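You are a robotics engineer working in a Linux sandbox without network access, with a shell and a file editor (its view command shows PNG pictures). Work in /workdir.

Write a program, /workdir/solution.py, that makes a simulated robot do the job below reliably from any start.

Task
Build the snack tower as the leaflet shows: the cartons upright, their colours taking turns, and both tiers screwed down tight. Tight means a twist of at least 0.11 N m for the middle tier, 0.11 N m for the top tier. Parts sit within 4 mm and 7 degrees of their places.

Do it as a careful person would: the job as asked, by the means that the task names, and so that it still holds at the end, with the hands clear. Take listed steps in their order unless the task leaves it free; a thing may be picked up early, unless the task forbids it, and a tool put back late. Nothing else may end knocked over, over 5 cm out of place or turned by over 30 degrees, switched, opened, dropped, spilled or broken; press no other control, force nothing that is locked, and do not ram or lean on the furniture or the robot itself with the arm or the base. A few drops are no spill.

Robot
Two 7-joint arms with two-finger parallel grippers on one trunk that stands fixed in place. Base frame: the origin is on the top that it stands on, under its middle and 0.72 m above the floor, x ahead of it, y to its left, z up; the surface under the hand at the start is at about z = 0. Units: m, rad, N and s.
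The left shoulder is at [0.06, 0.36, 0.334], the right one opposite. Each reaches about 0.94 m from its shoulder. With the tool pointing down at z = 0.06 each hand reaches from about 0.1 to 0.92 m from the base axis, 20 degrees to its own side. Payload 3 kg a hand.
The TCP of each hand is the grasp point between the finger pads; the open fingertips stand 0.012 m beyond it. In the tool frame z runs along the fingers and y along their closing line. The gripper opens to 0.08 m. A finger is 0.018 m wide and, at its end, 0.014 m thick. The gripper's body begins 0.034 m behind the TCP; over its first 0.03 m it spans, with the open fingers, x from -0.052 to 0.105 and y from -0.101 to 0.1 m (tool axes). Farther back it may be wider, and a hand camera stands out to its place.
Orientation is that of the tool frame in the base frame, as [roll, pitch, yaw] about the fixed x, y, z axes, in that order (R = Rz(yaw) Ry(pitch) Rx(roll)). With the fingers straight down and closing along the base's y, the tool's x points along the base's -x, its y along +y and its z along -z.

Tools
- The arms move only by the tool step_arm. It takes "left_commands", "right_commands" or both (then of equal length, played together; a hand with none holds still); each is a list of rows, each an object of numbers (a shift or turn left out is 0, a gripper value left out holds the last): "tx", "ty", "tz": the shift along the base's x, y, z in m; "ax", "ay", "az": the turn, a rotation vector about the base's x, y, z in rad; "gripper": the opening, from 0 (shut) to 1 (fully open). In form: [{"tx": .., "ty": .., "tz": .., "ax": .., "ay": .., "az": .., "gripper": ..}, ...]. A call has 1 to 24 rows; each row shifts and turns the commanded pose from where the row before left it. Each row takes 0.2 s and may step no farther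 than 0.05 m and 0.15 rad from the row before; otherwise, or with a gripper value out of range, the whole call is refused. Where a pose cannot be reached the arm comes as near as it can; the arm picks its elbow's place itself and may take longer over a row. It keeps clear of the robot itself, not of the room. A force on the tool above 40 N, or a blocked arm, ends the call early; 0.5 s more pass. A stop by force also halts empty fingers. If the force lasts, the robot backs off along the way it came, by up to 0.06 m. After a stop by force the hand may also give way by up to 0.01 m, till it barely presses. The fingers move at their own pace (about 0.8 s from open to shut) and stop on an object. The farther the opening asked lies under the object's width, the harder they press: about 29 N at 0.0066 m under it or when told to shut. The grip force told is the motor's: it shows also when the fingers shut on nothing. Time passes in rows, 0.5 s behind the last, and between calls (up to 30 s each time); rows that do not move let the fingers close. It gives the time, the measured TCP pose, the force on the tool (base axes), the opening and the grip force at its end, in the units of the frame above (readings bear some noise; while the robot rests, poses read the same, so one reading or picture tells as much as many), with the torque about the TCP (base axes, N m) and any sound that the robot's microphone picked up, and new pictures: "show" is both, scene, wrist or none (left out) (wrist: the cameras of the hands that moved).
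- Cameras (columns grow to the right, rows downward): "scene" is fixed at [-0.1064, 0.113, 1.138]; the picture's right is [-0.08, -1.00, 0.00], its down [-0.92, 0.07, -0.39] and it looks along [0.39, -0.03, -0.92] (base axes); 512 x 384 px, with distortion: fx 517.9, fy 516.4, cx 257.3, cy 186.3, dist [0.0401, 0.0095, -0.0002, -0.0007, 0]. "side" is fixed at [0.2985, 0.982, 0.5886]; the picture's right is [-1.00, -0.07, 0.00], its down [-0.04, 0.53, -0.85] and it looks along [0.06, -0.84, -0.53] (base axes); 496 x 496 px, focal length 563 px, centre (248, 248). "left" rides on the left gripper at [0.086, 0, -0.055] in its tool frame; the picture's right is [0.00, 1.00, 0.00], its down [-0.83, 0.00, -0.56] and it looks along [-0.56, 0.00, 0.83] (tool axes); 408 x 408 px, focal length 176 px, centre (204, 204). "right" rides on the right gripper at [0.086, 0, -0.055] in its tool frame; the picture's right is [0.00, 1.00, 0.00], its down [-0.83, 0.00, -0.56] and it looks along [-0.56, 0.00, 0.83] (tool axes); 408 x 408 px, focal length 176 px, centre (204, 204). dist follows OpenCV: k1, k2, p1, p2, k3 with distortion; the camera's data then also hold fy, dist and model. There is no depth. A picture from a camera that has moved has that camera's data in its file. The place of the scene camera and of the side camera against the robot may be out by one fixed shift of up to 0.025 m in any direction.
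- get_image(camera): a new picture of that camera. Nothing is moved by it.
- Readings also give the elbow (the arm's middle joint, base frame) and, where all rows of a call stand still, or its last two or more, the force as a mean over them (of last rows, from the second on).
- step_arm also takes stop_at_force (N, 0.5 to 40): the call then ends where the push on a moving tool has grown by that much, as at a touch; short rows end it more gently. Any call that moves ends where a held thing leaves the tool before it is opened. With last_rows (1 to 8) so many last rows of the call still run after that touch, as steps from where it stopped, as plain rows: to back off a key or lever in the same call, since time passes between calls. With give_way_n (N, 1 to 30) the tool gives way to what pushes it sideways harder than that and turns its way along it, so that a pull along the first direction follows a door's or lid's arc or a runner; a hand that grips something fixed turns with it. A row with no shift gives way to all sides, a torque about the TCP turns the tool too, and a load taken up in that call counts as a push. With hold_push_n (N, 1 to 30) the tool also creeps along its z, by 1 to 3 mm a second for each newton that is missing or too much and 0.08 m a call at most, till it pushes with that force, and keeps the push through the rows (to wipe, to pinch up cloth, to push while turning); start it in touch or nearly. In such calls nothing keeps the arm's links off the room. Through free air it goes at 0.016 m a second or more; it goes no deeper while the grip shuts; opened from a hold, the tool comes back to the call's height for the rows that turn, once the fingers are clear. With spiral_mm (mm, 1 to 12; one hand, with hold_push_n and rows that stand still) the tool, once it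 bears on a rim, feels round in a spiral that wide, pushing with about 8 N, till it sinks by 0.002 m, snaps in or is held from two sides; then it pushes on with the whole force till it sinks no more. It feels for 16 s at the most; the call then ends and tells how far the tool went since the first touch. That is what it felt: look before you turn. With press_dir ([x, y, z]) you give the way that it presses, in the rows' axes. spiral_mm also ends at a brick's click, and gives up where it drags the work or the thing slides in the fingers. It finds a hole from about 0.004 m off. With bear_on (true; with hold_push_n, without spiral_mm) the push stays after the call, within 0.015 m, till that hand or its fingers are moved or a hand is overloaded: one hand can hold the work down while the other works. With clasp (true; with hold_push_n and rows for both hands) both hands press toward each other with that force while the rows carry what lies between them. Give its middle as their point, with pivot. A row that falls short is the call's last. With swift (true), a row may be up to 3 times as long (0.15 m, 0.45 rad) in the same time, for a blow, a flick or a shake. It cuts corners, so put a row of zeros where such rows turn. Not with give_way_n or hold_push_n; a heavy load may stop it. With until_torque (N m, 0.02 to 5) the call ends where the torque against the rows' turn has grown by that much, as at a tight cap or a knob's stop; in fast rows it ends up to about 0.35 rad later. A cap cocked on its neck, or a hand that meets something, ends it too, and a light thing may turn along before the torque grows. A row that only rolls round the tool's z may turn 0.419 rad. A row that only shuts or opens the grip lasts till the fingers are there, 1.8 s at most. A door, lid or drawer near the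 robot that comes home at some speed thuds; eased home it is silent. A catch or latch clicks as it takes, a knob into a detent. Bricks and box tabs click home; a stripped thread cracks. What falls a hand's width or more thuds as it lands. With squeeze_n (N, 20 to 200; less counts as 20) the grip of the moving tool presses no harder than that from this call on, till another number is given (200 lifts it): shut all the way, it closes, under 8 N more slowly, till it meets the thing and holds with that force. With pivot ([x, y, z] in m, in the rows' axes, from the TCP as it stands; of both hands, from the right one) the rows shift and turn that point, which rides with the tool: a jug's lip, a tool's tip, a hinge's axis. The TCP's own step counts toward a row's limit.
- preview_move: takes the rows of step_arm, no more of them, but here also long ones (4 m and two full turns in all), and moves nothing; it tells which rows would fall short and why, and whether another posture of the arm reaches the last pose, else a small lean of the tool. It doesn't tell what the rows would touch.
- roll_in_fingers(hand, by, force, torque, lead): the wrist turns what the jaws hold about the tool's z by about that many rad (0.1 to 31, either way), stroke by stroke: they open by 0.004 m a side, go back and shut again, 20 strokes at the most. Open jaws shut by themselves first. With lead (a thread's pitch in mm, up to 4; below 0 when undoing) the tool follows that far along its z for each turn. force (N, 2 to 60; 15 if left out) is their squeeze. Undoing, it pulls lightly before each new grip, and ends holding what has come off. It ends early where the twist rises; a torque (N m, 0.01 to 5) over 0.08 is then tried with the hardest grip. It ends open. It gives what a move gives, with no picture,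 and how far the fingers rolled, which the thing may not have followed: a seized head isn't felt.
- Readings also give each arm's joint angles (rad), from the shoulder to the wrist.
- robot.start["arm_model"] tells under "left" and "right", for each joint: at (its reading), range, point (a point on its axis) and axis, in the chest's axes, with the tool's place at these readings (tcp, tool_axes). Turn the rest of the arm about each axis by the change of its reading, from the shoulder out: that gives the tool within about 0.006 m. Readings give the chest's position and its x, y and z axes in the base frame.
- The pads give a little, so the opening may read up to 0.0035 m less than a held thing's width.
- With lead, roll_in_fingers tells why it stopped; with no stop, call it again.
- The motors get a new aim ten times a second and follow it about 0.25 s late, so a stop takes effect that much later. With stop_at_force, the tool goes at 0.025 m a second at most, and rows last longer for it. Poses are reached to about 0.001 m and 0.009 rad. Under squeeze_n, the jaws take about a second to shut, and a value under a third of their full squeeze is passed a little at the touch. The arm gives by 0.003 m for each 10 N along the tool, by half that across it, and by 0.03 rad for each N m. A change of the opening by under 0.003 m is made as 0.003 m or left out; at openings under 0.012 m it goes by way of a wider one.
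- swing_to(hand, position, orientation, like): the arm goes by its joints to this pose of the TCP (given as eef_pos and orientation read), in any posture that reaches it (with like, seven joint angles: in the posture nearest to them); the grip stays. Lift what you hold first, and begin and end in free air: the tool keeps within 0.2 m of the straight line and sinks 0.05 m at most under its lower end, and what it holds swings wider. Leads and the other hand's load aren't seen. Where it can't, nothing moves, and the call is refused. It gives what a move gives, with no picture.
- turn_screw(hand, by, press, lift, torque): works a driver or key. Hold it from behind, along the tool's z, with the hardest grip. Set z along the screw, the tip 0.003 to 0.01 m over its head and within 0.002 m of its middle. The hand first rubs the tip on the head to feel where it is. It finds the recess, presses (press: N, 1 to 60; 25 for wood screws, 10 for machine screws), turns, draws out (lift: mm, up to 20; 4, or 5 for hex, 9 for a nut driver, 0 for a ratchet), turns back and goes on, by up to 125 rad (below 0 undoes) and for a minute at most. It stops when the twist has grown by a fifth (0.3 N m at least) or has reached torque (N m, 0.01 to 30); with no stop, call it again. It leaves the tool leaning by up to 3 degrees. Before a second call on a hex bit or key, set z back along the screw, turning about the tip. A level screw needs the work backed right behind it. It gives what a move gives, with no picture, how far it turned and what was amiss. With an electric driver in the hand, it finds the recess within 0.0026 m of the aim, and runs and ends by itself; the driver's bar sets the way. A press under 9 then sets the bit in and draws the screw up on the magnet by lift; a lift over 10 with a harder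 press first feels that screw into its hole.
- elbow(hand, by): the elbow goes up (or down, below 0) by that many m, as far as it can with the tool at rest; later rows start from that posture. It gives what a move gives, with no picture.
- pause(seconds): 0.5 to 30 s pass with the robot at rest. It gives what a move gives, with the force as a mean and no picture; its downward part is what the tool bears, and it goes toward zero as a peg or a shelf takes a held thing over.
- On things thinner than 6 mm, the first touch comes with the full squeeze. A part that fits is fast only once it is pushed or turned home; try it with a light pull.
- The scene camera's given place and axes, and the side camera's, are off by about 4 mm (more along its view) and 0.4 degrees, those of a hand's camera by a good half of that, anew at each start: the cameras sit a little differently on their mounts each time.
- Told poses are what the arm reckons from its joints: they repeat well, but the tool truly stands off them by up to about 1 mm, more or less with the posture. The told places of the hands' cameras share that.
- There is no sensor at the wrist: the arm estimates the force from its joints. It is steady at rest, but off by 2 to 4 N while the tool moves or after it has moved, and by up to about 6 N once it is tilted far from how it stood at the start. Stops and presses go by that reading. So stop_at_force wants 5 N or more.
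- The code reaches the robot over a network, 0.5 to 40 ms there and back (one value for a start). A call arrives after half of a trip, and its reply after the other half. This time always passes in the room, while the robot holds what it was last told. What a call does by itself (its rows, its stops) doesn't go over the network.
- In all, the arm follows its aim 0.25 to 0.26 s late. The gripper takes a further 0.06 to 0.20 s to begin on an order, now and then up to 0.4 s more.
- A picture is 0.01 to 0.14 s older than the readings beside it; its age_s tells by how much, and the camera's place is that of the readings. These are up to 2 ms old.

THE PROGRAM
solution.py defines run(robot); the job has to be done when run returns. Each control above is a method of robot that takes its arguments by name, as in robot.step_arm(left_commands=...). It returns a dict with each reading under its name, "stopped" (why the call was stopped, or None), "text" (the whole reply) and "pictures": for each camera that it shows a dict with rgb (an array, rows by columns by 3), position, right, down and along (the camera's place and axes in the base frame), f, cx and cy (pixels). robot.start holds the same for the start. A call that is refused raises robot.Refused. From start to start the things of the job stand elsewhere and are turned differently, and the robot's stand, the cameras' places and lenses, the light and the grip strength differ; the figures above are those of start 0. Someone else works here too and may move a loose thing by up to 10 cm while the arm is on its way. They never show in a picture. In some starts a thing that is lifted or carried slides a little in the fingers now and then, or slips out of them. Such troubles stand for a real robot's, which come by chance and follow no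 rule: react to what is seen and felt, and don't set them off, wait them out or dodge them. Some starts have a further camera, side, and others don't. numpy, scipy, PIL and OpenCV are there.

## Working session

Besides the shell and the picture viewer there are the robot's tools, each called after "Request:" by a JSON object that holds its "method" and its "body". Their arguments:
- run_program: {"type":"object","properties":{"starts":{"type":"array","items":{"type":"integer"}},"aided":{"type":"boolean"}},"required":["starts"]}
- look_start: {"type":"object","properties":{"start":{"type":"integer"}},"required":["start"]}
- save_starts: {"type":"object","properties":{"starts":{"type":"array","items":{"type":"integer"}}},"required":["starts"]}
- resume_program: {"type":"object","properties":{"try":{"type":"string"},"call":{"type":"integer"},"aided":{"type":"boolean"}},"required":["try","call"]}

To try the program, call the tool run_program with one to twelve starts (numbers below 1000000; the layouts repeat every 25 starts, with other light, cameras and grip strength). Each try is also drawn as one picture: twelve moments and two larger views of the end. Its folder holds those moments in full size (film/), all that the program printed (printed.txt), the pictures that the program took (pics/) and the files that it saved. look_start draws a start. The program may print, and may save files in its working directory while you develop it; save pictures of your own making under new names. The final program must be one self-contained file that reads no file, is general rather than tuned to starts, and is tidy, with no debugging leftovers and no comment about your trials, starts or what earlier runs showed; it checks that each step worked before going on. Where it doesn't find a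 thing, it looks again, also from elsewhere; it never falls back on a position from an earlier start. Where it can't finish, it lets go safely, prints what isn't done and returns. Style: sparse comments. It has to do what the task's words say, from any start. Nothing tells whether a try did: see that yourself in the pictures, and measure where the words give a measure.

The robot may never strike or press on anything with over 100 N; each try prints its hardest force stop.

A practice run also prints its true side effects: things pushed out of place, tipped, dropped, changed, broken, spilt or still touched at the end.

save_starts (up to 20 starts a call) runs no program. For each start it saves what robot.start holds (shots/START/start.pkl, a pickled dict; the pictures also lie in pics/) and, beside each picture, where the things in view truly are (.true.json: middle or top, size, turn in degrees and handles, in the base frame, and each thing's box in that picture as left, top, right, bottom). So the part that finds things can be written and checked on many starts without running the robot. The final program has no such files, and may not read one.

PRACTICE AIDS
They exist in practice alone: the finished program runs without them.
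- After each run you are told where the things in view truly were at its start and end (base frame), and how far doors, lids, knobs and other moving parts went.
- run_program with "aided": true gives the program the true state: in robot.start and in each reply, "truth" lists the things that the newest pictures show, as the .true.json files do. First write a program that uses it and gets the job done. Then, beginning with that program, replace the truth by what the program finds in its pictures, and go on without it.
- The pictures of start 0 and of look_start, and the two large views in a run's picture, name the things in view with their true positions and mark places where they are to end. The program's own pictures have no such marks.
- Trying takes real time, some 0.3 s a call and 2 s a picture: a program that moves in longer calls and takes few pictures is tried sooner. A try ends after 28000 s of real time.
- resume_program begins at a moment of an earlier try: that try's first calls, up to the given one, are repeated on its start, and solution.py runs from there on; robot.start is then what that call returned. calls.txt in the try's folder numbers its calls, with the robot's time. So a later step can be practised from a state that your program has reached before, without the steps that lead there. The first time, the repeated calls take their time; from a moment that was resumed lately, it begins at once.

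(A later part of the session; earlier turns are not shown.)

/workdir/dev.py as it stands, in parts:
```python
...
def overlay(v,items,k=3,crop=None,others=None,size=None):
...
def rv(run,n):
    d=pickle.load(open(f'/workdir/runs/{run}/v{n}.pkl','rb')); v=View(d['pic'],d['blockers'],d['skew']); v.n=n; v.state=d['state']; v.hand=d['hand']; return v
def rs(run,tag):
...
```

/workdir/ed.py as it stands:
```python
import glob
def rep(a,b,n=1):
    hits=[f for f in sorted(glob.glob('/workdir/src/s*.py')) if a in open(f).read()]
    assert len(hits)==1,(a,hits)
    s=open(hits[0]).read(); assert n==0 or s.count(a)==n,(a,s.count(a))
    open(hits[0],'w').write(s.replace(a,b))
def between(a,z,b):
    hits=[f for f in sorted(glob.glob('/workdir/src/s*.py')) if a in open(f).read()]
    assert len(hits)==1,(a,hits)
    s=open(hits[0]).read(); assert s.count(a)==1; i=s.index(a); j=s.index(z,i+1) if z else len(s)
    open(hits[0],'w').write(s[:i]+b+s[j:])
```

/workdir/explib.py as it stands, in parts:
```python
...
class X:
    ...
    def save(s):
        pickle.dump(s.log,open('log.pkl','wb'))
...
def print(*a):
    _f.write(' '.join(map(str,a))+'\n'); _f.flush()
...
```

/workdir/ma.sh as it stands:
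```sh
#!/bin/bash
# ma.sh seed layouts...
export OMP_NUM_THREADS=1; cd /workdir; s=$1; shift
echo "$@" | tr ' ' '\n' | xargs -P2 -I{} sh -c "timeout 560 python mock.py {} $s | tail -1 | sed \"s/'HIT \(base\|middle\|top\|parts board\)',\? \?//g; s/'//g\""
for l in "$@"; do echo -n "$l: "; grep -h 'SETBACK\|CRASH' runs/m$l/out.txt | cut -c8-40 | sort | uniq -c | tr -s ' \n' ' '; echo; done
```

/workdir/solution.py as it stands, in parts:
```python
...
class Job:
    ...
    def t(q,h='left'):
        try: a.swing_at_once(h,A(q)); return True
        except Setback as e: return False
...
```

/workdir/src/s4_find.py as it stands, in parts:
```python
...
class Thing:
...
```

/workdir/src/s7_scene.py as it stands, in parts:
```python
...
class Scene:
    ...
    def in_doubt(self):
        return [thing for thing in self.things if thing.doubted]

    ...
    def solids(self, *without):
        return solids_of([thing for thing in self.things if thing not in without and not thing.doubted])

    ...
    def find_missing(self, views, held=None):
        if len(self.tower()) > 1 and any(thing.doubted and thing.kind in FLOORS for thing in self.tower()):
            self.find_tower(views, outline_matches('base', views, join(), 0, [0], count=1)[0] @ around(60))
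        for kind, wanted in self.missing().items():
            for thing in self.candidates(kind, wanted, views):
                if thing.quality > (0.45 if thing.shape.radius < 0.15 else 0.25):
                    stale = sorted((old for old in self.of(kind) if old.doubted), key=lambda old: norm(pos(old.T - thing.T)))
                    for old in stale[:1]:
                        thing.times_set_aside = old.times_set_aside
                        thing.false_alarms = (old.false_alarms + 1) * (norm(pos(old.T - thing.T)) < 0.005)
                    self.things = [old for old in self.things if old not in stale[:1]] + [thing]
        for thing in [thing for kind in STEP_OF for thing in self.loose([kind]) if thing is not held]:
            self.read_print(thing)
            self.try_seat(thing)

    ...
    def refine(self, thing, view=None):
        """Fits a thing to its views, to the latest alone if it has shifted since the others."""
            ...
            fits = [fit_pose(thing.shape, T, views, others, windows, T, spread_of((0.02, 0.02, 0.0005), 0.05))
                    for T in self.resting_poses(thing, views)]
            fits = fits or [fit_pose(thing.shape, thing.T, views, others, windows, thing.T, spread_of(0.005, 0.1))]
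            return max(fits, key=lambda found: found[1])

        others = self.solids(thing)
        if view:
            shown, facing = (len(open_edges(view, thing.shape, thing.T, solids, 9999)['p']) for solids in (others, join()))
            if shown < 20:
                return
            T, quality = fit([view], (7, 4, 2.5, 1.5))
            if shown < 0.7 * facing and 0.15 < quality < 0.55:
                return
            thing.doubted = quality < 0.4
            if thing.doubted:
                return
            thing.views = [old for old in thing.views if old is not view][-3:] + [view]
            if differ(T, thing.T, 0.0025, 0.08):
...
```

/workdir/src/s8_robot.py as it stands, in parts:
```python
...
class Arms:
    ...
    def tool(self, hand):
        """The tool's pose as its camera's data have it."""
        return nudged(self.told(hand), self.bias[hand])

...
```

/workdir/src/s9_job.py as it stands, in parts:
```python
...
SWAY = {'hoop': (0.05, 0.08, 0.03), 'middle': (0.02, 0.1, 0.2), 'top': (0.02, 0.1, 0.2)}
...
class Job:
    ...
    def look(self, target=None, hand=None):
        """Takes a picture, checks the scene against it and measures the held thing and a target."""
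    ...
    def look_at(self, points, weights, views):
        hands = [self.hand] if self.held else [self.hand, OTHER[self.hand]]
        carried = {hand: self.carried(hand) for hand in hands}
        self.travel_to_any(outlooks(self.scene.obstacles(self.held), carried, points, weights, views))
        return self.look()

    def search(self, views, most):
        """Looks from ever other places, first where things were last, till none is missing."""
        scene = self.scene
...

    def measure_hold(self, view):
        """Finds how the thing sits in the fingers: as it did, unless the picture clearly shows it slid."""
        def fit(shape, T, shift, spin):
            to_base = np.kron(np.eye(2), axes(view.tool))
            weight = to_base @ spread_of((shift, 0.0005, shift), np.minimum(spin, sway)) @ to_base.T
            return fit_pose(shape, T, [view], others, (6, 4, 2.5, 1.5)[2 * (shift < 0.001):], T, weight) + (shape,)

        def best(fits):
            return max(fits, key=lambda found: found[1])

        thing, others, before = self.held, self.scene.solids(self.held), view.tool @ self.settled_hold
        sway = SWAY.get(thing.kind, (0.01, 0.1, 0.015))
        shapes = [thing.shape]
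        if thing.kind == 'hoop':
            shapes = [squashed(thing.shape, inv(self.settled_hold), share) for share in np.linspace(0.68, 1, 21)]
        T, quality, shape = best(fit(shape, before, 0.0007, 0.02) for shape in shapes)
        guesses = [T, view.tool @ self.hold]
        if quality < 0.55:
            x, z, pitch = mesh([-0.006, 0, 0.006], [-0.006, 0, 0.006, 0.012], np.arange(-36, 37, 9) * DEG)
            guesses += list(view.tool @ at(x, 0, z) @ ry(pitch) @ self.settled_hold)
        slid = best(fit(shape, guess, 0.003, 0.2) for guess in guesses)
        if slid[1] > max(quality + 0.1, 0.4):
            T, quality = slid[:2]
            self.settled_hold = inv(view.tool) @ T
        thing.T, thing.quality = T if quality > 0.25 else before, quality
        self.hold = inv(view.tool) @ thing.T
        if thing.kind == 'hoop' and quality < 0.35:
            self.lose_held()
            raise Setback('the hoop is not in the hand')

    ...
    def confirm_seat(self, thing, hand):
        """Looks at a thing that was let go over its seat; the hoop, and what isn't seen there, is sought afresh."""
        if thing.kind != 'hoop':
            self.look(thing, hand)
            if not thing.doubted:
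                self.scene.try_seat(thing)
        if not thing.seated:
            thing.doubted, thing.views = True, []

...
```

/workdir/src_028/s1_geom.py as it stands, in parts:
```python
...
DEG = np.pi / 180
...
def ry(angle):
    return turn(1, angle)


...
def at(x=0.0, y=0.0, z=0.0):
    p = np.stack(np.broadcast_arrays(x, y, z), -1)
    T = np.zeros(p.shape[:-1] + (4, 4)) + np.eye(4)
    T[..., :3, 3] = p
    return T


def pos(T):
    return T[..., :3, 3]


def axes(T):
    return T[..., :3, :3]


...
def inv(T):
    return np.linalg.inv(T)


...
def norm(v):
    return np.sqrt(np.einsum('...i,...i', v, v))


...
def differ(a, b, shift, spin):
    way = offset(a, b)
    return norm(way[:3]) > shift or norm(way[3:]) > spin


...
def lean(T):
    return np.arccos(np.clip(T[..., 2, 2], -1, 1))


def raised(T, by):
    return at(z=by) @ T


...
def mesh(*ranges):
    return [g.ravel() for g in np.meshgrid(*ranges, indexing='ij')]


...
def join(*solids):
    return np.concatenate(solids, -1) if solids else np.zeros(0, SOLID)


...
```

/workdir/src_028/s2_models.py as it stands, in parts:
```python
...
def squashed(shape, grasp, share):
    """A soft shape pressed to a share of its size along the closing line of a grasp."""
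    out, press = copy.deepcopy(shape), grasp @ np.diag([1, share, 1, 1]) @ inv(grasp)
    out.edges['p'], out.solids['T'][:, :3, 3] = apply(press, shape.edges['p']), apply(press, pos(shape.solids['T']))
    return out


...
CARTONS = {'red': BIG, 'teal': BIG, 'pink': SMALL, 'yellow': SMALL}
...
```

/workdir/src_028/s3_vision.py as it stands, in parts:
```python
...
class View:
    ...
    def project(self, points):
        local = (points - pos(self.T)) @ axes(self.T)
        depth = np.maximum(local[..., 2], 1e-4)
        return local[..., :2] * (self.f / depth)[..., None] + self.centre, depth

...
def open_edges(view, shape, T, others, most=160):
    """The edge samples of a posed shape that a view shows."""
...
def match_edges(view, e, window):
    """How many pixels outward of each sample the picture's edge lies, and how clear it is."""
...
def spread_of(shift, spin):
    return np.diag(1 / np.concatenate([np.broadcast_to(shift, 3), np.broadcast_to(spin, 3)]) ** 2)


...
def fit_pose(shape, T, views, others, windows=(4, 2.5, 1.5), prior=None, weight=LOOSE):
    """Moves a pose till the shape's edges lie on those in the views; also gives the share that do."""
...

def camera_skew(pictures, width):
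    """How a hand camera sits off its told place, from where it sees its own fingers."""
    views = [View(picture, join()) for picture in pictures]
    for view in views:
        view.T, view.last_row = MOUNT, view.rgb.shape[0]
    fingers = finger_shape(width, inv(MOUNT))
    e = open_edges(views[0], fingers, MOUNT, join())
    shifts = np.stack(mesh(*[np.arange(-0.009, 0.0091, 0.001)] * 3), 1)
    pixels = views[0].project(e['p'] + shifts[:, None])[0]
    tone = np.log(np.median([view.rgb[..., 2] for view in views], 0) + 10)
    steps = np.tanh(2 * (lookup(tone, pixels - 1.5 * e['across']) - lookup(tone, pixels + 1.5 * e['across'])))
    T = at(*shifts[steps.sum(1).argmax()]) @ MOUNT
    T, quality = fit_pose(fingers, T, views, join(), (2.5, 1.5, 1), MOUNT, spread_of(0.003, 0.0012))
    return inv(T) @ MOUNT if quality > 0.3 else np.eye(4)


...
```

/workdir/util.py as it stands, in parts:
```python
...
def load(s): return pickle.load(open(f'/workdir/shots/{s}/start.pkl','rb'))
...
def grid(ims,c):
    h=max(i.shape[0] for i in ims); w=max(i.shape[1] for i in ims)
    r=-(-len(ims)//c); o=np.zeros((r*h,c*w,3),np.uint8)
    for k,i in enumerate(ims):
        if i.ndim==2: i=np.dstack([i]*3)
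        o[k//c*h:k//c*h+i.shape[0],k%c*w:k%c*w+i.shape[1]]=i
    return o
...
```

```bash
cd /workdir && export OMP_NUM_THREADS=1 && python - <<'E'
from ed import *
rep('''def camera_skew(pictures, width):''','''def outline_share(shape, T, view, others):
    """The share of a posed shape's outline, by its length in a view, that lies on edges of any colour."""
    e = open_edges(view, shape, T, others, 420)
    ends = view.project(e['p'] + 0.003 * shape.edges['tangent'][e['index']] @ axes(T).T)[0]
    length = norm(ends - e['pixel']) * np.where(e['plain'], 0.25, 1)
    matches = [match_edges(view, {**e, 'plain': e['plain'] | plain}, 1.5) for plain in (False, True)]
    return length @ np.max([clear * np.exp(-0.5 * shift ** 2) for shift, clear in matches], 0) / (length.sum() + 100)


def camera_skew(pictures, width):''')
between("    def measure_hold(self, view):","        thing.T, thing.quality = T if quality",'''    def measure_hold(self, view):
        """Finds how the thing sits in the fingers: as it did, unless the picture clearly shows it slid."""
        def fit(shape, T, shift, spin):
            to_base = np.kron(np.eye(2), axes(view.tool))
            weight = to_base @ spread_of((shift, 0.0005, shift), np.minimum(spin, sway)) @ to_base.T
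            return fit_pose(shape, T, [view], others, (6, 4, 2.5, 1.5)[2 * (shift < 0.001):], T, weight) + (shape,)

        def merit(found):
            slide = inv(view.tool) @ found[0] @ inv(self.settled_hold)
            return outline_share(shape, found[0], view, others) - 10 * norm(pos(slide)) - lean(slide) / 4 - (found[1] < 0.3)

        thing, others, before = self.held, self.scene.solids(self.held), view.tool @ self.settled_hold
        sway = SWAY.get(thing.kind, (0.01, 0.1, 0.015))
        shapes = [thing.shape]
        if thing.kind == 'hoop':
            shapes = [squashed(thing.shape, inv(self.settled_hold), share) for share in np.linspace(0.68, 1, 21)]
        T, quality, shape = max((fit(shape, before, 0.0007, 0.02) for shape in shapes), key=lambda found: found[1])
        guesses = [T, view.tool @ self.hold]
        if quality < (0.7 if thing.kind in CARTONS else 0.55):
            x, z, pitch = mesh([-0.006, 0, 0.006], [-0.006, 0, 0.006, 0.012], np.arange(-36, 37, 9) * DEG)
            guesses += list(view.tool @ at(x, 0, z) @ ry(pitch) @ self.settled_hold)
        slid = max((fit(shape, guess, 0.003, 0.2) for guess in guesses), key=merit)
        if slid[1] > 0.35 and merit(slid) > merit((T, quality)) + 0.08:
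            T, quality = slid[:2]
            self.settled_hold = inv(view.tool) @ T
''')
E
cat > hd4.py <<'E'
from dev import *
import re,types
# replay the hold measurements of tiers and hoop with the present rule
for d in sorted(glob.glob('runs/028_start*'))[int(sys.argv[1])::2]:
    run=d[5:]; j=None; o=[]
    for l in open(d+'/out.txt'):
        if l.startswith('MOVE'): j=None
        m=re.match(r'  look v(\d+) \S+ hold',l)
        if not m: continue
        n=int(m[1]); s=pickle.load(open(f'{d}/s{n}.pkl','rb')); t=[t for t in s['things'] if t['held']]
        if not t or t[0]['kind'] not in ('hoop','middle','top'): continue
        v=rv(run,n); sc=Scene(); sc.things=[Thing(x['kind'],x['T']) for x in s['things'] if not x['held'] and not x['doubted']]
        if j is None: j=Job.__new__(Job); j.hold=j.settled_hold=inv(s['grasp']['T']); j.lose_held=lambda:None
        j.scene=sc; j.held=Thing(t[0]['kind'],t[0]['T'])
        try: j.measure_hold(v)
        except Setback as e: o.append('LOST')
        if differ(j.held.T,t[0]['T'],.002,.03): o.append(f"{n} {j.held.kind} q{t[0]['quality']:.2f}>{j.held.quality:.2f} lean {lean(t[0]['T'])/DEG:.0f}>{lean(j.held.T)/DEG:.0f} true {[g['tilt'] for g in v.state['truth'] if j.held.kind in g['name']]} d{1000*norm(pos(j.held.T-t[0]['T'])):.0f};")
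    print(run,*o)
E
python hd4.py 0 & python hd4.py 1; wait
```

```text
028_start54
028_start56
028_start59
028_start65
028_start71
028_start76 162 top q0.48>0.46 lean 1>2 true [] d1; 164 top q0.56>0.54 lean 2>2 true [] d0;
028_start53 79 hoop q0.53>0.36 lean 7>4 true [10] d8; LOST 80 hoop q0.50>0.32 lean 1>4 true [4] d9; LOST 81 hoop q0.50>0.32 lean 0>4 true [4] d8; 82 hoop q0.67>0.35 lean 4>3 true [6] d10;
028_start55
028_start57 80 hoop q0.39>0.45 lean 1>2 true [6] d1;
028_start61 LOST 93 hoop q0.42>0.28 lean 2>4 true [9] d7; 164 top q0.57>0.59 lean 0>2 true [] d0;
028_start66 65 hoop q0.74>0.64 lean 1>1 true [2] d1;
028_start75 117 top q0.59>0.66 lean 1>1 true [] d0; 118 top q0.59>0.67 lean 1>2 true [] d0;
```

```bash
cd /workdir && export OMP_NUM_THREADS=1 && python - <<'E'
from ed import *
rep('''        def merit(found):
            slide =''','''        def merit(found):
            if thing.kind not in CARTONS:
                return found[1]
            slide =''')
rep("if slid[1] > 0.35 and merit(slid) > merit((T, quality)) + 0.08:","if slid[1] > 0.38 and merit(slid) > merit((T, quality)) + 0.09:")
E
for s in 55 76 71 53 61 57; do echo == $s; grep -B1 "SETBACK things are not" runs/028_start$s/out.txt | grep look | sed 's/tilt [0-9./]*//g; s/hold q\([0-9.]*\) ([^)]*) \(err([^)]*)\)\? *;/H\1/; s/ [0-9.]*s / /' | cut -c7-140 | head -9; done
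```

```text
== 55
 v100 H0.66 middle q0.66 d(0.0 0.1 0.0|0.0 0.0 -0.2) err(-0.1 0.2 0.0) ;
 v107 H0.69 middle q0.64 d(0.1 -0.0 0.0|0.0 0.0 -0.0) err(0.7 0.2 0.0) ;
 v109 H0.66 middle q0.62 d(-0.1 0.0 0.0|0.0 0.0 0.1) err(0.2 0.5 0.0) ;
 v120 H0.86 middle q0.59 d(0.0 0.0 0.0|0.0 0.0 0.0) err(0.3 0.4 0.0) ; DOUBT middle[0.25 0.   0.11]
 v122 H0.86 middle q0.59 d(0.0 0.0 0.0|0.0 0.0 0.0) err(0.3 0.4 0.0) ; DOUBT middle[0.25 0.   0.11]
 v124 H0.88 middle q0.59 d(0.0 0.0 0.0|0.0 0.0 0.0) err(0.3 0.4 0.0) ; DOUBT middle[0.25 0.   0.11]
 v126 H0.85 middle q0.59 d(0.0 0.0 0.0|0.0 0.0 0.0) err(0.3 0.4 0.0) ; DOUBT middle[0.25 0.   0.11]
 v128 H0.83 middle q0.59 d(0.0 0.0 0.0|0.0 0.0 0.0) err(0.3 0.4 0.0) ; DOUBT middle[0.25 0.   0.11]
 v130 H0.85 middle q0.59 d(0.0 0.0 0.0|0.0 0.0 0.0) err(0.3 0.4 0.0) ; DOUBT middle[0.25 0.   0.11]
== 76
 v55 H0.87 base q0.74 d(-0.2 0.2 0.0|0.0 0.0 -0.1) err(0.4 -0.8 0.0) ;
 v59 H0.88 DOUBT teal[ 0.28 -0.07  0.06]
 v118 H0.72 middle q0.66 d(-0.0 -0.0 0.0|0.0 0.0 -0.0) err(0.5 -0.3 0.0) ;
 v122 H0.72 middle q0.70 d(0.1 -0.0 0.0|0.0 0.0 -0.1) err(0.7 -0.4 0.0) ;
 v146 H0.75 middle q0.66 d(0.0 0.1 0.0|0.0 0.0 0.1) err(0.6 -0.3 0.0) ;
 v147 H0.87 middle q0.71 d(-0.1 -0.0 0.0|0.0 0.0 0.2) err(0.5 -0.3 0.0) ;
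 v189 lollipop q0.46 d(3.9 1.2 -0.7|-1.0 1.5 12.9) err(0.1 -0.4 -0.7) ;
== 71
 v42 H0.84 base q0.70 d(-0.1 -0.8 0.0|0.0 0.0 -0.1) err(-0.9 -1.2 0.0) ; DOUBT top[ 0.46 -0.14  0.01]
 v50 yellow q0.64 d(-0.5 0.4 -0.3|0.7 -0.6 1.0) err(-1.2 -0.1 -0.8) ; DOUBT pink[0.27 0.44 0.04]
 v53 yellow q0.83 d(0.1 0.1 0.2|0.3 0.1 -0.2) err(-1.0 -0.2 -0.3) ; DOUBT pink[0.27 0.44 0.04]
 v63 teal q0.76 d(-0.3 -0.4 -0.6|0.0 0.1 0.0) err(-1.0 -0.8 -0.0) ; DOUBT pink[0.34 0.43 0.04]
 v186 red q0.89 d(-2.1 -1.6 -2.5|-4.3 6.8 0.2) err(-0.4 -0.7 -0.1) ;
 v263 top q0.80 d(0.1 -0.1 0.4|0.0 0.0 0.3) ; DOUBT lollipop[ 0.31 -0.31  0.02]
 v274 lollipop q0.72 d(-3.1 9.1 -0.2|-5.9 -0.8 -0.0) err(-1.6 0.7 -0.7) ;
 v327 lollipop q0.47 d(2.7 0.2 -0.3|-3.8 1.4 -12.4) err(-1.4 -0.4 1.5) ;
== 53
 v31 H0.73 base q0.70 d(-0.2 0.1 0.0|0.0 0.0 -0.1) err(0.4 0.7 0.0) ; DOUBT teal[0.35 0.02 0.06]
 v34 H0.66 base q0.77 d(0.0 -0.0 0.0|0.0 0.0 -0.0) err(0.0 0.3 0.0) ;
 v110 H0.74 middle q0.58 d(-0.3 0.0 0.0|0.0 0.0 -0.5) err(0.7 0.6 0.0) ; DOUBT yellow[0.36 0.1  0.14]
 v120 H0.80 middle q0.63 d(-0.2 -0.2 0.0|0.0 0.0 0.0) err(0.3 -0.3 0.0) ; DOUBT red[ 0.4  -0.    0.06]
 v180 H0.85 DOUBT lollipop[0.39 0.07 0.26]
== 61
 v13 red q0.83 d(0.4 0.2 -0.4|-2.0 0.7 -0.2) err(-0.2 0.8 -0.1) ; DOUBT base[ 0.34 -0.01 -0.  ]
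 v44 H0.87 base q0.72 d(0.2 -0.1 0.0|0.0 0.0 -0.2) err(-0.4 0.3 0.0) ;
 v126 yellow q0.84 d(0.1 0.1 -1.2|0.3 0.0 -0.7) err(-0.1 0.7 -1.1) ; DOUBT red[0.29 0.08 0.06]
 v136 yellow q0.82 d(0.0 -0.4 0.3|-0.2 -0.1 -0.1) err(-0.1 0.3 -0.8) ; DOUBT teal[0.31 0.02 0.06]
 v212 lollipop q0.74 d(-0.6 1.5 0.1|-1.4 1.3 10.8) err(-1.1 0.5 -0.5) ;
== 57
 v126 H0.66 middle q0.61 d(0.0 0.0 0.0|0.0 0.0 0.0) err(-0.6 1.2 0.0) ; DOUBT middle[ 0.3  -0.08  0.11] DOUBT teal[ 0.24 -0.06  0.06] 
 v137 H0.60 middle q0.48 d(-1.2 -2.3 0.0|0.0 0.0 0.7) err(-1.9 -1.6 0.0) ; DOUBT hoop[ 0.29 -0.08  0.03]
 v144 H0.57 middle q0.52 d(0.0 -0.1 0.0|0.0 0.0 0.6) err(-1.0 -0.4 0.0) ;
 v156 lollipop q0.69 d(1.0 1.0 6.2|-0.1 -7.7 2.6) err(-2.0 -10.3 2.6) ;
```

```bash
cd /workdir && export OMP_NUM_THREADS=1 && cat > t.py <<'E'
from dev import *
ims=[]
for run,n in (('55',120),('57',126),('57',137),('61',13),('61',126),('53',31),('53',110),('71',42)):
    run='028_start'+run; v=rv(run,n); sc=rs(run,n); t=sc.in_doubt()[0]; o=sc.solids(t)
    e=open_edges(v,t.shape,t.T,o,9999)
    print(run,n,t.kind,len(e['p']),len(open_edges(v,t.shape,t.T,join(),9999)['p']),len(t.shape.edges),round(fit_pose(t.shape,t.T,[v],o,(4,2),weight=spread_of(.001,.03))[1],2),round(outline_share(t.shape,fit_pose(t.shape,t.T,[v],o,(4,2),weight=spread_of(.001,.03))[0],v,o),2),t.false_alarms)
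    ims.append(overlay(v,[(t.shape,t.T)],2,others=o,size=408))
save('a',grid(ims,4))
E
python t.py
```

```text
028_start55 120 middle 31 31 818 0.33 0.54 0
028_start57 126 middle 332 443 818 0.53 0.49 0
028_start57 137 hoop 95 231 324 0.13 0.17 1
028_start61 13 base 492 492 1242 0.07 0.14 0
028_start61 126 red 55 91 208 0.22 0.32 0
028_start53 31 teal 82 120 208 0.14 0.51 0
028_start53 110 yellow 59 82 140 0.21 0.11 0
028_start71 42 top 204 204 396 0.09 0.12 1
```

View /workdir/v/a.png

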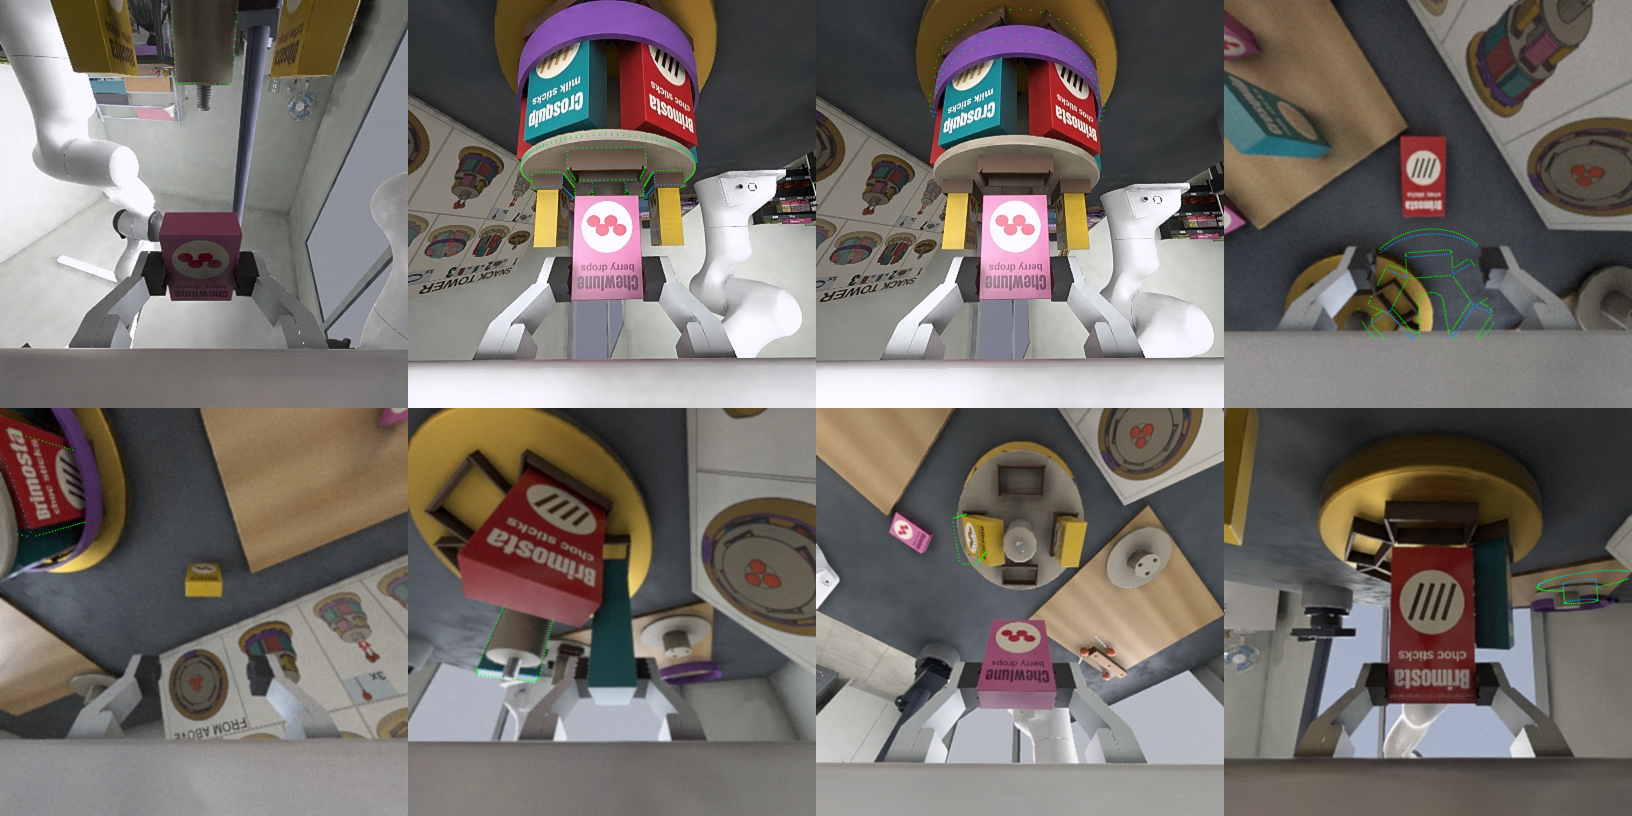

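```bash
cd /workdir && export OMP_NUM_THREADS=1 && awk '/look v102 /,/look v121 /' runs/028_start53/out.txt | grep -v "swin\| g[0-9]" | cut -c1-175 | head -32; python - <<'E'
from dev import *
for d in sorted(glob.glob('runs/028_start*')):
    n=len(glob.glob(d+'/v*.pkl')); G={}
    for k in range(n-25,n+1):
        for g in rv(d[5:],k).state.get('truth') or []:
            if 'carton' in g['name'] or 'hoop' in g['name']: G[g['name'][:4],round(g['centre'][0]*30),round(g['centre'][1]*30)]=g['tilt']
    print(d[-2:],[(k[0],v) for k,v in G.items() if 1<v<80],end='; ')
E
```

```text
  look v102 0.7s hold q0.67 (-0.8 -0.1 3.3|-0.2 -8.4 0.3) err(-2.2 1.6 -3.5) tilt 14.4/6;
 PUT seat yellow[0.343 0.296 0.149] lean 14 -> [0.362 0.096 0.145] lean 0 left cost 0.0 w38 tilt 2 [0.0s]
  look v103 0.2s hold q0.68 (-0.5 -0.2 3.2|-0.2 -8.1 0.1) err(2.1 -0.8 -3.4) tilt 0.5/8; middle q0.69 d(-0.4 -0.0 0.0|0.0 0.0 0.3) err(0.9 0.6 0.0) tilt 0.0/0;
  look v104 0.2s hold q0.62 (-0.2 0.1 3.3|-0.8 -7.3 0.1) err(2.8 -0.3 -3.5) tilt 0.9/8; middle q0.66 d(0.1 0.0 0.0|0.0 0.0 -0.2) err(1.0 0.6 0.0) tilt 0.0/0;
   337 458.9 step l n2 by(-0.2 -0.8 -9.3|-0.9 0.0 -0.3) e(-0.4 0.4 0.3|0.1 0.4 -0.2) F[0.3, -2.4, 2.2] Tz 0.05 z168.4 w37.4 
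   338 460.9 step l n9 by(0.4 -0.4 -17.3|-0.1 -0.4 0.2) e(0.5 -0.2 8.5|-0.3 -0.2 0.3) F[1.6, -1.0, 3.1] Tz 0.1 z159.6 w37.4 STOP  row 7 (left hand): the force on the tool chan
  look v105 0.7s hold q0.65 (3.7 -0.0 16.8|-0.5 -3.0 0.5) err(-0.8 1.6 -17.1) tilt 3.9/7;
   341 464.3 step l n4 by(-1.1 2.0 39.9|0.0 0.0 0.0) e(-0.3 0.0 -0.1|-0.1 -0.1 -0.0) F[1.0, 1.4, -1.9] Tz 0.13 z199.3 w47.4 
  look v106 0.1s yellow q0.61 d(0.9 -1.2 0.1|-0.5 2.4 -2.3) err(-7.0 10.0 -4.4) tilt 2.5/36;
 SEATED yellow (-1.6 1.1 0.1|3.8 0.8 177.5)
MOVE seat pink[0.305 0.34  0.036] lean 1 -> [0.357 0.028 0.145] lean 0 right cost 0.5 w38 tilt 1/0 [0.4s] real 907
  look v107 0.1s pink q0.75 d(0.4 0.1 0.3|-0.7 0.2 1.5) err(0.2 0.7 0.4) tilt 0.1/0;
  look v108 0.1s pink q0.80 d(0.1 -0.1 -0.3|-0.1 -0.2 0.0) err(0.3 0.6 0.1) tilt 0.2/0;
   351 478.5 step r n12 by(0.1 1.1 -25.4|0.0 0.1 -0.1) e(0.5 0.1 1.2|-0.0 -0.1 0.1) F[0.3, 0.4, 0.4] Tz 0.07 z57.1 w54.5 
   353 481.9 step r n3 by(0.0 0.0 26.0|0.0 0.0 0.0) e(-0.5 0.5 -0.8|0.0 0.0 0.0) F[-1.0, 0.6, -1.1] Tz -0.07 z82.4 w37.3 
  look v109 0.1s hold q0.84 (-0.7 0.1 1.9|-0.7 -0.2 0.6) err(0.5 0.1 -0.9) tilt 0.4/0;
 PUT seat pink[0.304 0.339 0.15 ] lean 0 -> [0.357 0.028 0.145] lean 0 right cost 0.0 w38 tilt 1 [0.0s]
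  look v110 0.1s hold q0.74 (-1.2 0.2 2.0|-0.4 0.2 0.5) err(0.3 0.7 -0.7) tilt 1.1/1; middle q0.58 d(-0.3 0.0 0.0|0.0 0.0 -0.5) err(0.7 0.6 0.0) tilt 0.0/0; DOUBT yellow[0.36 
SETBACK things are not where they were
  look v111 0.1s hold q0.80 (-0.6 0.3 1.7|-0.1 -0.6 -0.0) err(0.3 0.5 -0.3) tilt 9.4/9; DOUBT yellow[0.36 0.1  0.14]
  look v112 0.1s hold q0.85 (-1.1 0.3 2.0|-0.5 -0.5 0.1) err(0.9 0.3 -0.7) tilt 9.7/10; DOUBT yellow[0.36 0.1  0.14]
  look v113 0.1s hold q0.67 (-1.1 0.2 1.8|-0.3 0.0 0.2) err(-0.1 0.1 -0.4) tilt 14.9/16; DOUBT yellow[0.36 0.1  0.14]
 FOUND [0.3s] missing {'yellow': 1}
  look v114 0.1s hold q0.80 (-0.7 0.1 1.8|-0.6 -0.6 0.2) err(0.6 1.1 -0.9) tilt 9.5/9; DOUBT yellow[0.36 0.1  0.14]
 FOUND [0.3s] missing {'yellow': 1}
  look v115 0.1s hold q0.80 (-1.0 -0.0 2.1|-0.3 -0.5 0.4) err(-0.6 0.9 -0.6) tilt 15.5/16; DOUBT yellow[0.36 0.1  0.14]
 FOUND [0.5s] missing {'yellow': 1}
  look v116 0.1s hold q0.71 (-0.8 0.2 2.0|-0.5 -0.1 0.4) err(0.6 0.9 -0.6) tilt 15.3/16; DOUBT yellow[0.36 0.1  0.14]
 FOUND [0.7s] missing {'yellow': 1}
  look v117 0.1s hold q0.82 (-0.7 0.3 2.1|-0.4 -0.6 0.0) err(-0.6 0.5 -0.6) tilt 15.5/15; DOUBT yellow[0.36 0.1  0.14]
 FOUND [0.6s] missing {'yellow': 1}
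  look v118 0.1s hold q0.82 (-0.7 0.1 2.0|-0.2 -0.1 0.3) err(0.2 0.2 -1.3) tilt 9.8/9; DOUBT yellow[0.36 0.1  0.14]
53 []; 54 []; 55 []; 56 [('purp', 5)]; 57 [('purp', 3)]; 59 []; 61 []; 65 []; 66 []; 71 []; 75 [('purp', 2)]; 76 []; 
```

```bash
cd /workdir && export OMP_NUM_THREADS=1 && for k in "red\|teal" "pink\|yellow" lollipop; do grep -h -B1 "SEATED \($k\)" runs/028*/out.txt | grep -o " \($k\) q0.[0-9]*" | sed 's/.*q0.//' | sort -n | tr '\n' ' '; echo; done; python - <<'E'
from ed import *
rep("            if shown < 20:\n","            if shown < max(20, 0.07 * len(thing.shape.edges)):\n")
rep('''        self.look()
        if thing.T[2, 3] - visit.T[2, 3] > 0.0045 or lean(inv(visit.T) @ thing.T) > 0.17:
''','''        self.look()
        short = max((thing.T - visit.T)[2, 3], (self.arms.tool(self.hand) - T)[2, 3] * (thing.kind != 'hoop'))
        if short > 0.0045 or lean(inv(visit.T) @ thing.T) > 0.17:
''')
rep('''            self.look(thing, hand)
            if not thing.doubted:
''','''            view = self.look(thing, hand)
            if thing.kind in CARTONS and thing.quality < 0.68 and not thing.doubted:
                self.scene.refine(thing, self.look_at(pos(raised(thing.T, 0.025))[None], np.ones(1), [view]))
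            if not thing.doubted:
''')
E
for s in 61 66 53 55; do grep -B9 "stick did not go in" runs/028_start$s/out.txt | grep "stick \[\|STOP" | sed 's/shifts.*\] //' | cut -c1-170; done
```

```text
56 68 69 70 71 72 72 73 73 74 75 75 75 76 76 76 76 76 77 77 78 78 78 78 79 79 80 80 80 80 81 81 82 82 82 82 82 82 82 82 82 83 83 83 84 84 84 85 85 85 86 86 86 87 87 88 88 88 89 89 90 90 91 91 91 92 92 92 92 
47 61 61 72 78 79 81 81 81 82 82 82 83 83 84 85 86 86 86 87 87 88 88 88 88 89 89 89 89 90 90 90 90 90 91 91 91 
52 55 59 59 61 61 62 62 63 63 64 64 64 65 66 66 67 68 69 70 71 71 71 73 73 74 74 75 76 81 82 
  stick [187, 188, 191, 186, 189, 190] d(0.8 0.6 1.5|-2.7 1.3 0.1) q2.61 tip(-0.7 -2.5 1.5) err(-0.4 -0.5 0.5) tilt 2.0/1
   664 941.7 step r n8 by(0.1 0.4 -15.5|0.1 -0.3 0.0) e(0.5 0.4 13.0|-0.3 -0.3 -0.1) F[-2.4, -2.2, -4.7] Tz -0.3 z278.6 w19.7 STOP  row 6 (right hand): the force on the t
  stick [193, 194, 192, 195] d(-1.1 -0.2 1.2|1.0 0.6 -0.0) q2.44 tip(-1.8 0.9 1.2) err(-1.9 0.8 1.0) tilt 1.3/3
   690 980.6 step r n8 by(-0.0 0.6 -16.2|-0.2 0.2 -0.1) e(0.5 0.9 14.3|-0.4 0.1 -0.0) F[-4.1, -2.0, -3.7] Tz -0.37 z278.8 w19.7 STOP  row 5 (right hand): the force on the
  stick [197, 198, 196, 199] d(0.4 -1.2 0.1|0.0 -0.4 -0.0) q2.35 tip(0.8 -1.1 0.1) err(-0.2 -0.9 2.0) tilt 0.6/3
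   717 1017.2 step r n8 by(-0.3 0.2 -16.1|-0.1 0.1 0.0) e(-0.3 0.1 14.8|0.0 -0.1 0.0) F[-2.3, -1.0, -0.4] Tz -0.28 z279.2 w19.7 STOP  row 5 (right hand): the force on the
  stick [248, 249, 252, 247, 250, 251] d(-1.9 -1.4 1.7|-5.0 -3.5 0.0) q2.45 tip(2.1 -7.1 2.0) err(0.4 -1.1 0.8) tilt 5.9/5
   898 1219.0 step r n8 by(-0.4 -0.1 -16.5|-0.4 -0.2 -0.1) e(-0.1 0.1 13.1|-0.0 0.1 0.1) F[0.2, 0.3, -3.6] Tz -0.04 z281.9 w19.6 STOP  row 6 (right hand): the force on th
  stick [272, 273, 276, 271, 274, 275] d(1.3 -0.9 0.7|1.1 0.9 -0.0) q2.65 tip(0.2 0.4 0.7) err(1.0 -0.4 0.7) tilt 2.6/3
   998 1355.0 step r n8 by(-0.0 -0.2 -16.5|0.2 -0.0 -0.0) e(0.3 -0.3 9.9|0.4 -0.4 0.1) F[0.4, 0.9, -3.5] Tz -0.15 z277.4 w19.7 STOP  row 7 (right hand): the force on the 
  stick [173, 174, 177, 172, 175, 176] d(0.7 0.0 1.2|-0.5 1.1 -0.0) q1.54 tip(-0.5 -0.5 1.2) err(1.1 0.8 0.1) tilt 0.6/1
   797 1017.5 step r n8 by(0.0 -0.4 -16.3|-0.0 0.4 0.1) e(0.3 -0.2 13.1|0.1 -0.1 0.0) F[0.8, -0.9, -1.2] Tz 0.08 z279.0 w19.8 STOP  row 6 (right hand): the force on the t
  stick [205, 206, 209, 204, 207, 208] d(1.4 1.4 1.1|-0.5 -0.3 -0.0) q2.06 tip(1.7 0.8 1.1) err(1.5 1.8 1.0) tilt 0.6/0
   694 988.7 step r n8 by(-0.4 -0.8 -16.0|-0.1 -0.1 0.3) e(-0.7 -0.1 13.5|0.1 0.1 -0.1) F[0.2, -0.4, 0.3] Tz -0.17 z279.6 w20.5 STOP  row 5 (right hand): the force on the
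```

```bash
cd /workdir && export OMP_NUM_THREADS=1 && python - <<'E'
from ed import *
rep('''                        thing.times_set_aside = old.times_set_aside
                        thing.false_alarms = (old.false_alarms + 1) * (norm(pos(old.T - thing.T)) < 0.005)
''','''                        thing.times_set_aside = old.times_set_aside
                        if norm(pos(old.T - thing.T)) < 0.005:
                            thing.false_alarms, thing.turned, thing.tight = old.false_alarms + 1, old.turned, old.tight
''')
E
timeout 570 ./ma.sh 0 54 59 23 71 53 56 22 24
```

```text
54 0 left: [] turned [19, 19] calls 542 setbacks 1 aside 8 push 0 [HIT holder, HIT lollipop, ] 82s
59 0 left: [] turned [19, 19] calls 520 setbacks 1 aside 7 push 0 [HIT holder, ] 84s
23 0 left: [] turned [19, 19] calls 511 setbacks 6 aside 4 push 0 [HIT holder] 81s
71 0 left: [] turned [19, 19] calls 601 setbacks 6 aside 5 push 0 [HIT holder, HIT lollipop] 89s
56 0 left: [] turned [19, 19] calls 504 setbacks 0 aside 7 push 0 [HIT lollipop] 91s
22 0 left: [] turned [19, 19] calls 405 setbacks 2 aside 1 push 0 [] 54s
53 0 left: [lollipop] turned [19, 19] calls 783 setbacks 9 aside 4 push 0 [HIT holder, HIT lollipop, HIT pink, HIT yellow, HIT teal, HIT red, HIT hoop] 204s
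24 0 left: [] turned [19, 19] calls 463 setbacks 1 aside 3 push 0 [HIT holder, HIT lollipop, ] 62s
54:  1 it hangs otherwise than thought 
59:  1 it hangs otherwise than thought 
23:  2 it hangs otherwise than thought 1 no places to watch from 1 the hole is not to be seen 2 things are not where they were 
71:  1 it hangs otherwise than thought 1 the hole is not to be seen 4 things are not where they were 
53:  7 no free way 1 no places to watch from 1 the hole is not to be seen 
56: 
22:  1 it hangs otherwise than thought 1 things are not where they were 
24:  1 things are not where they were 
```

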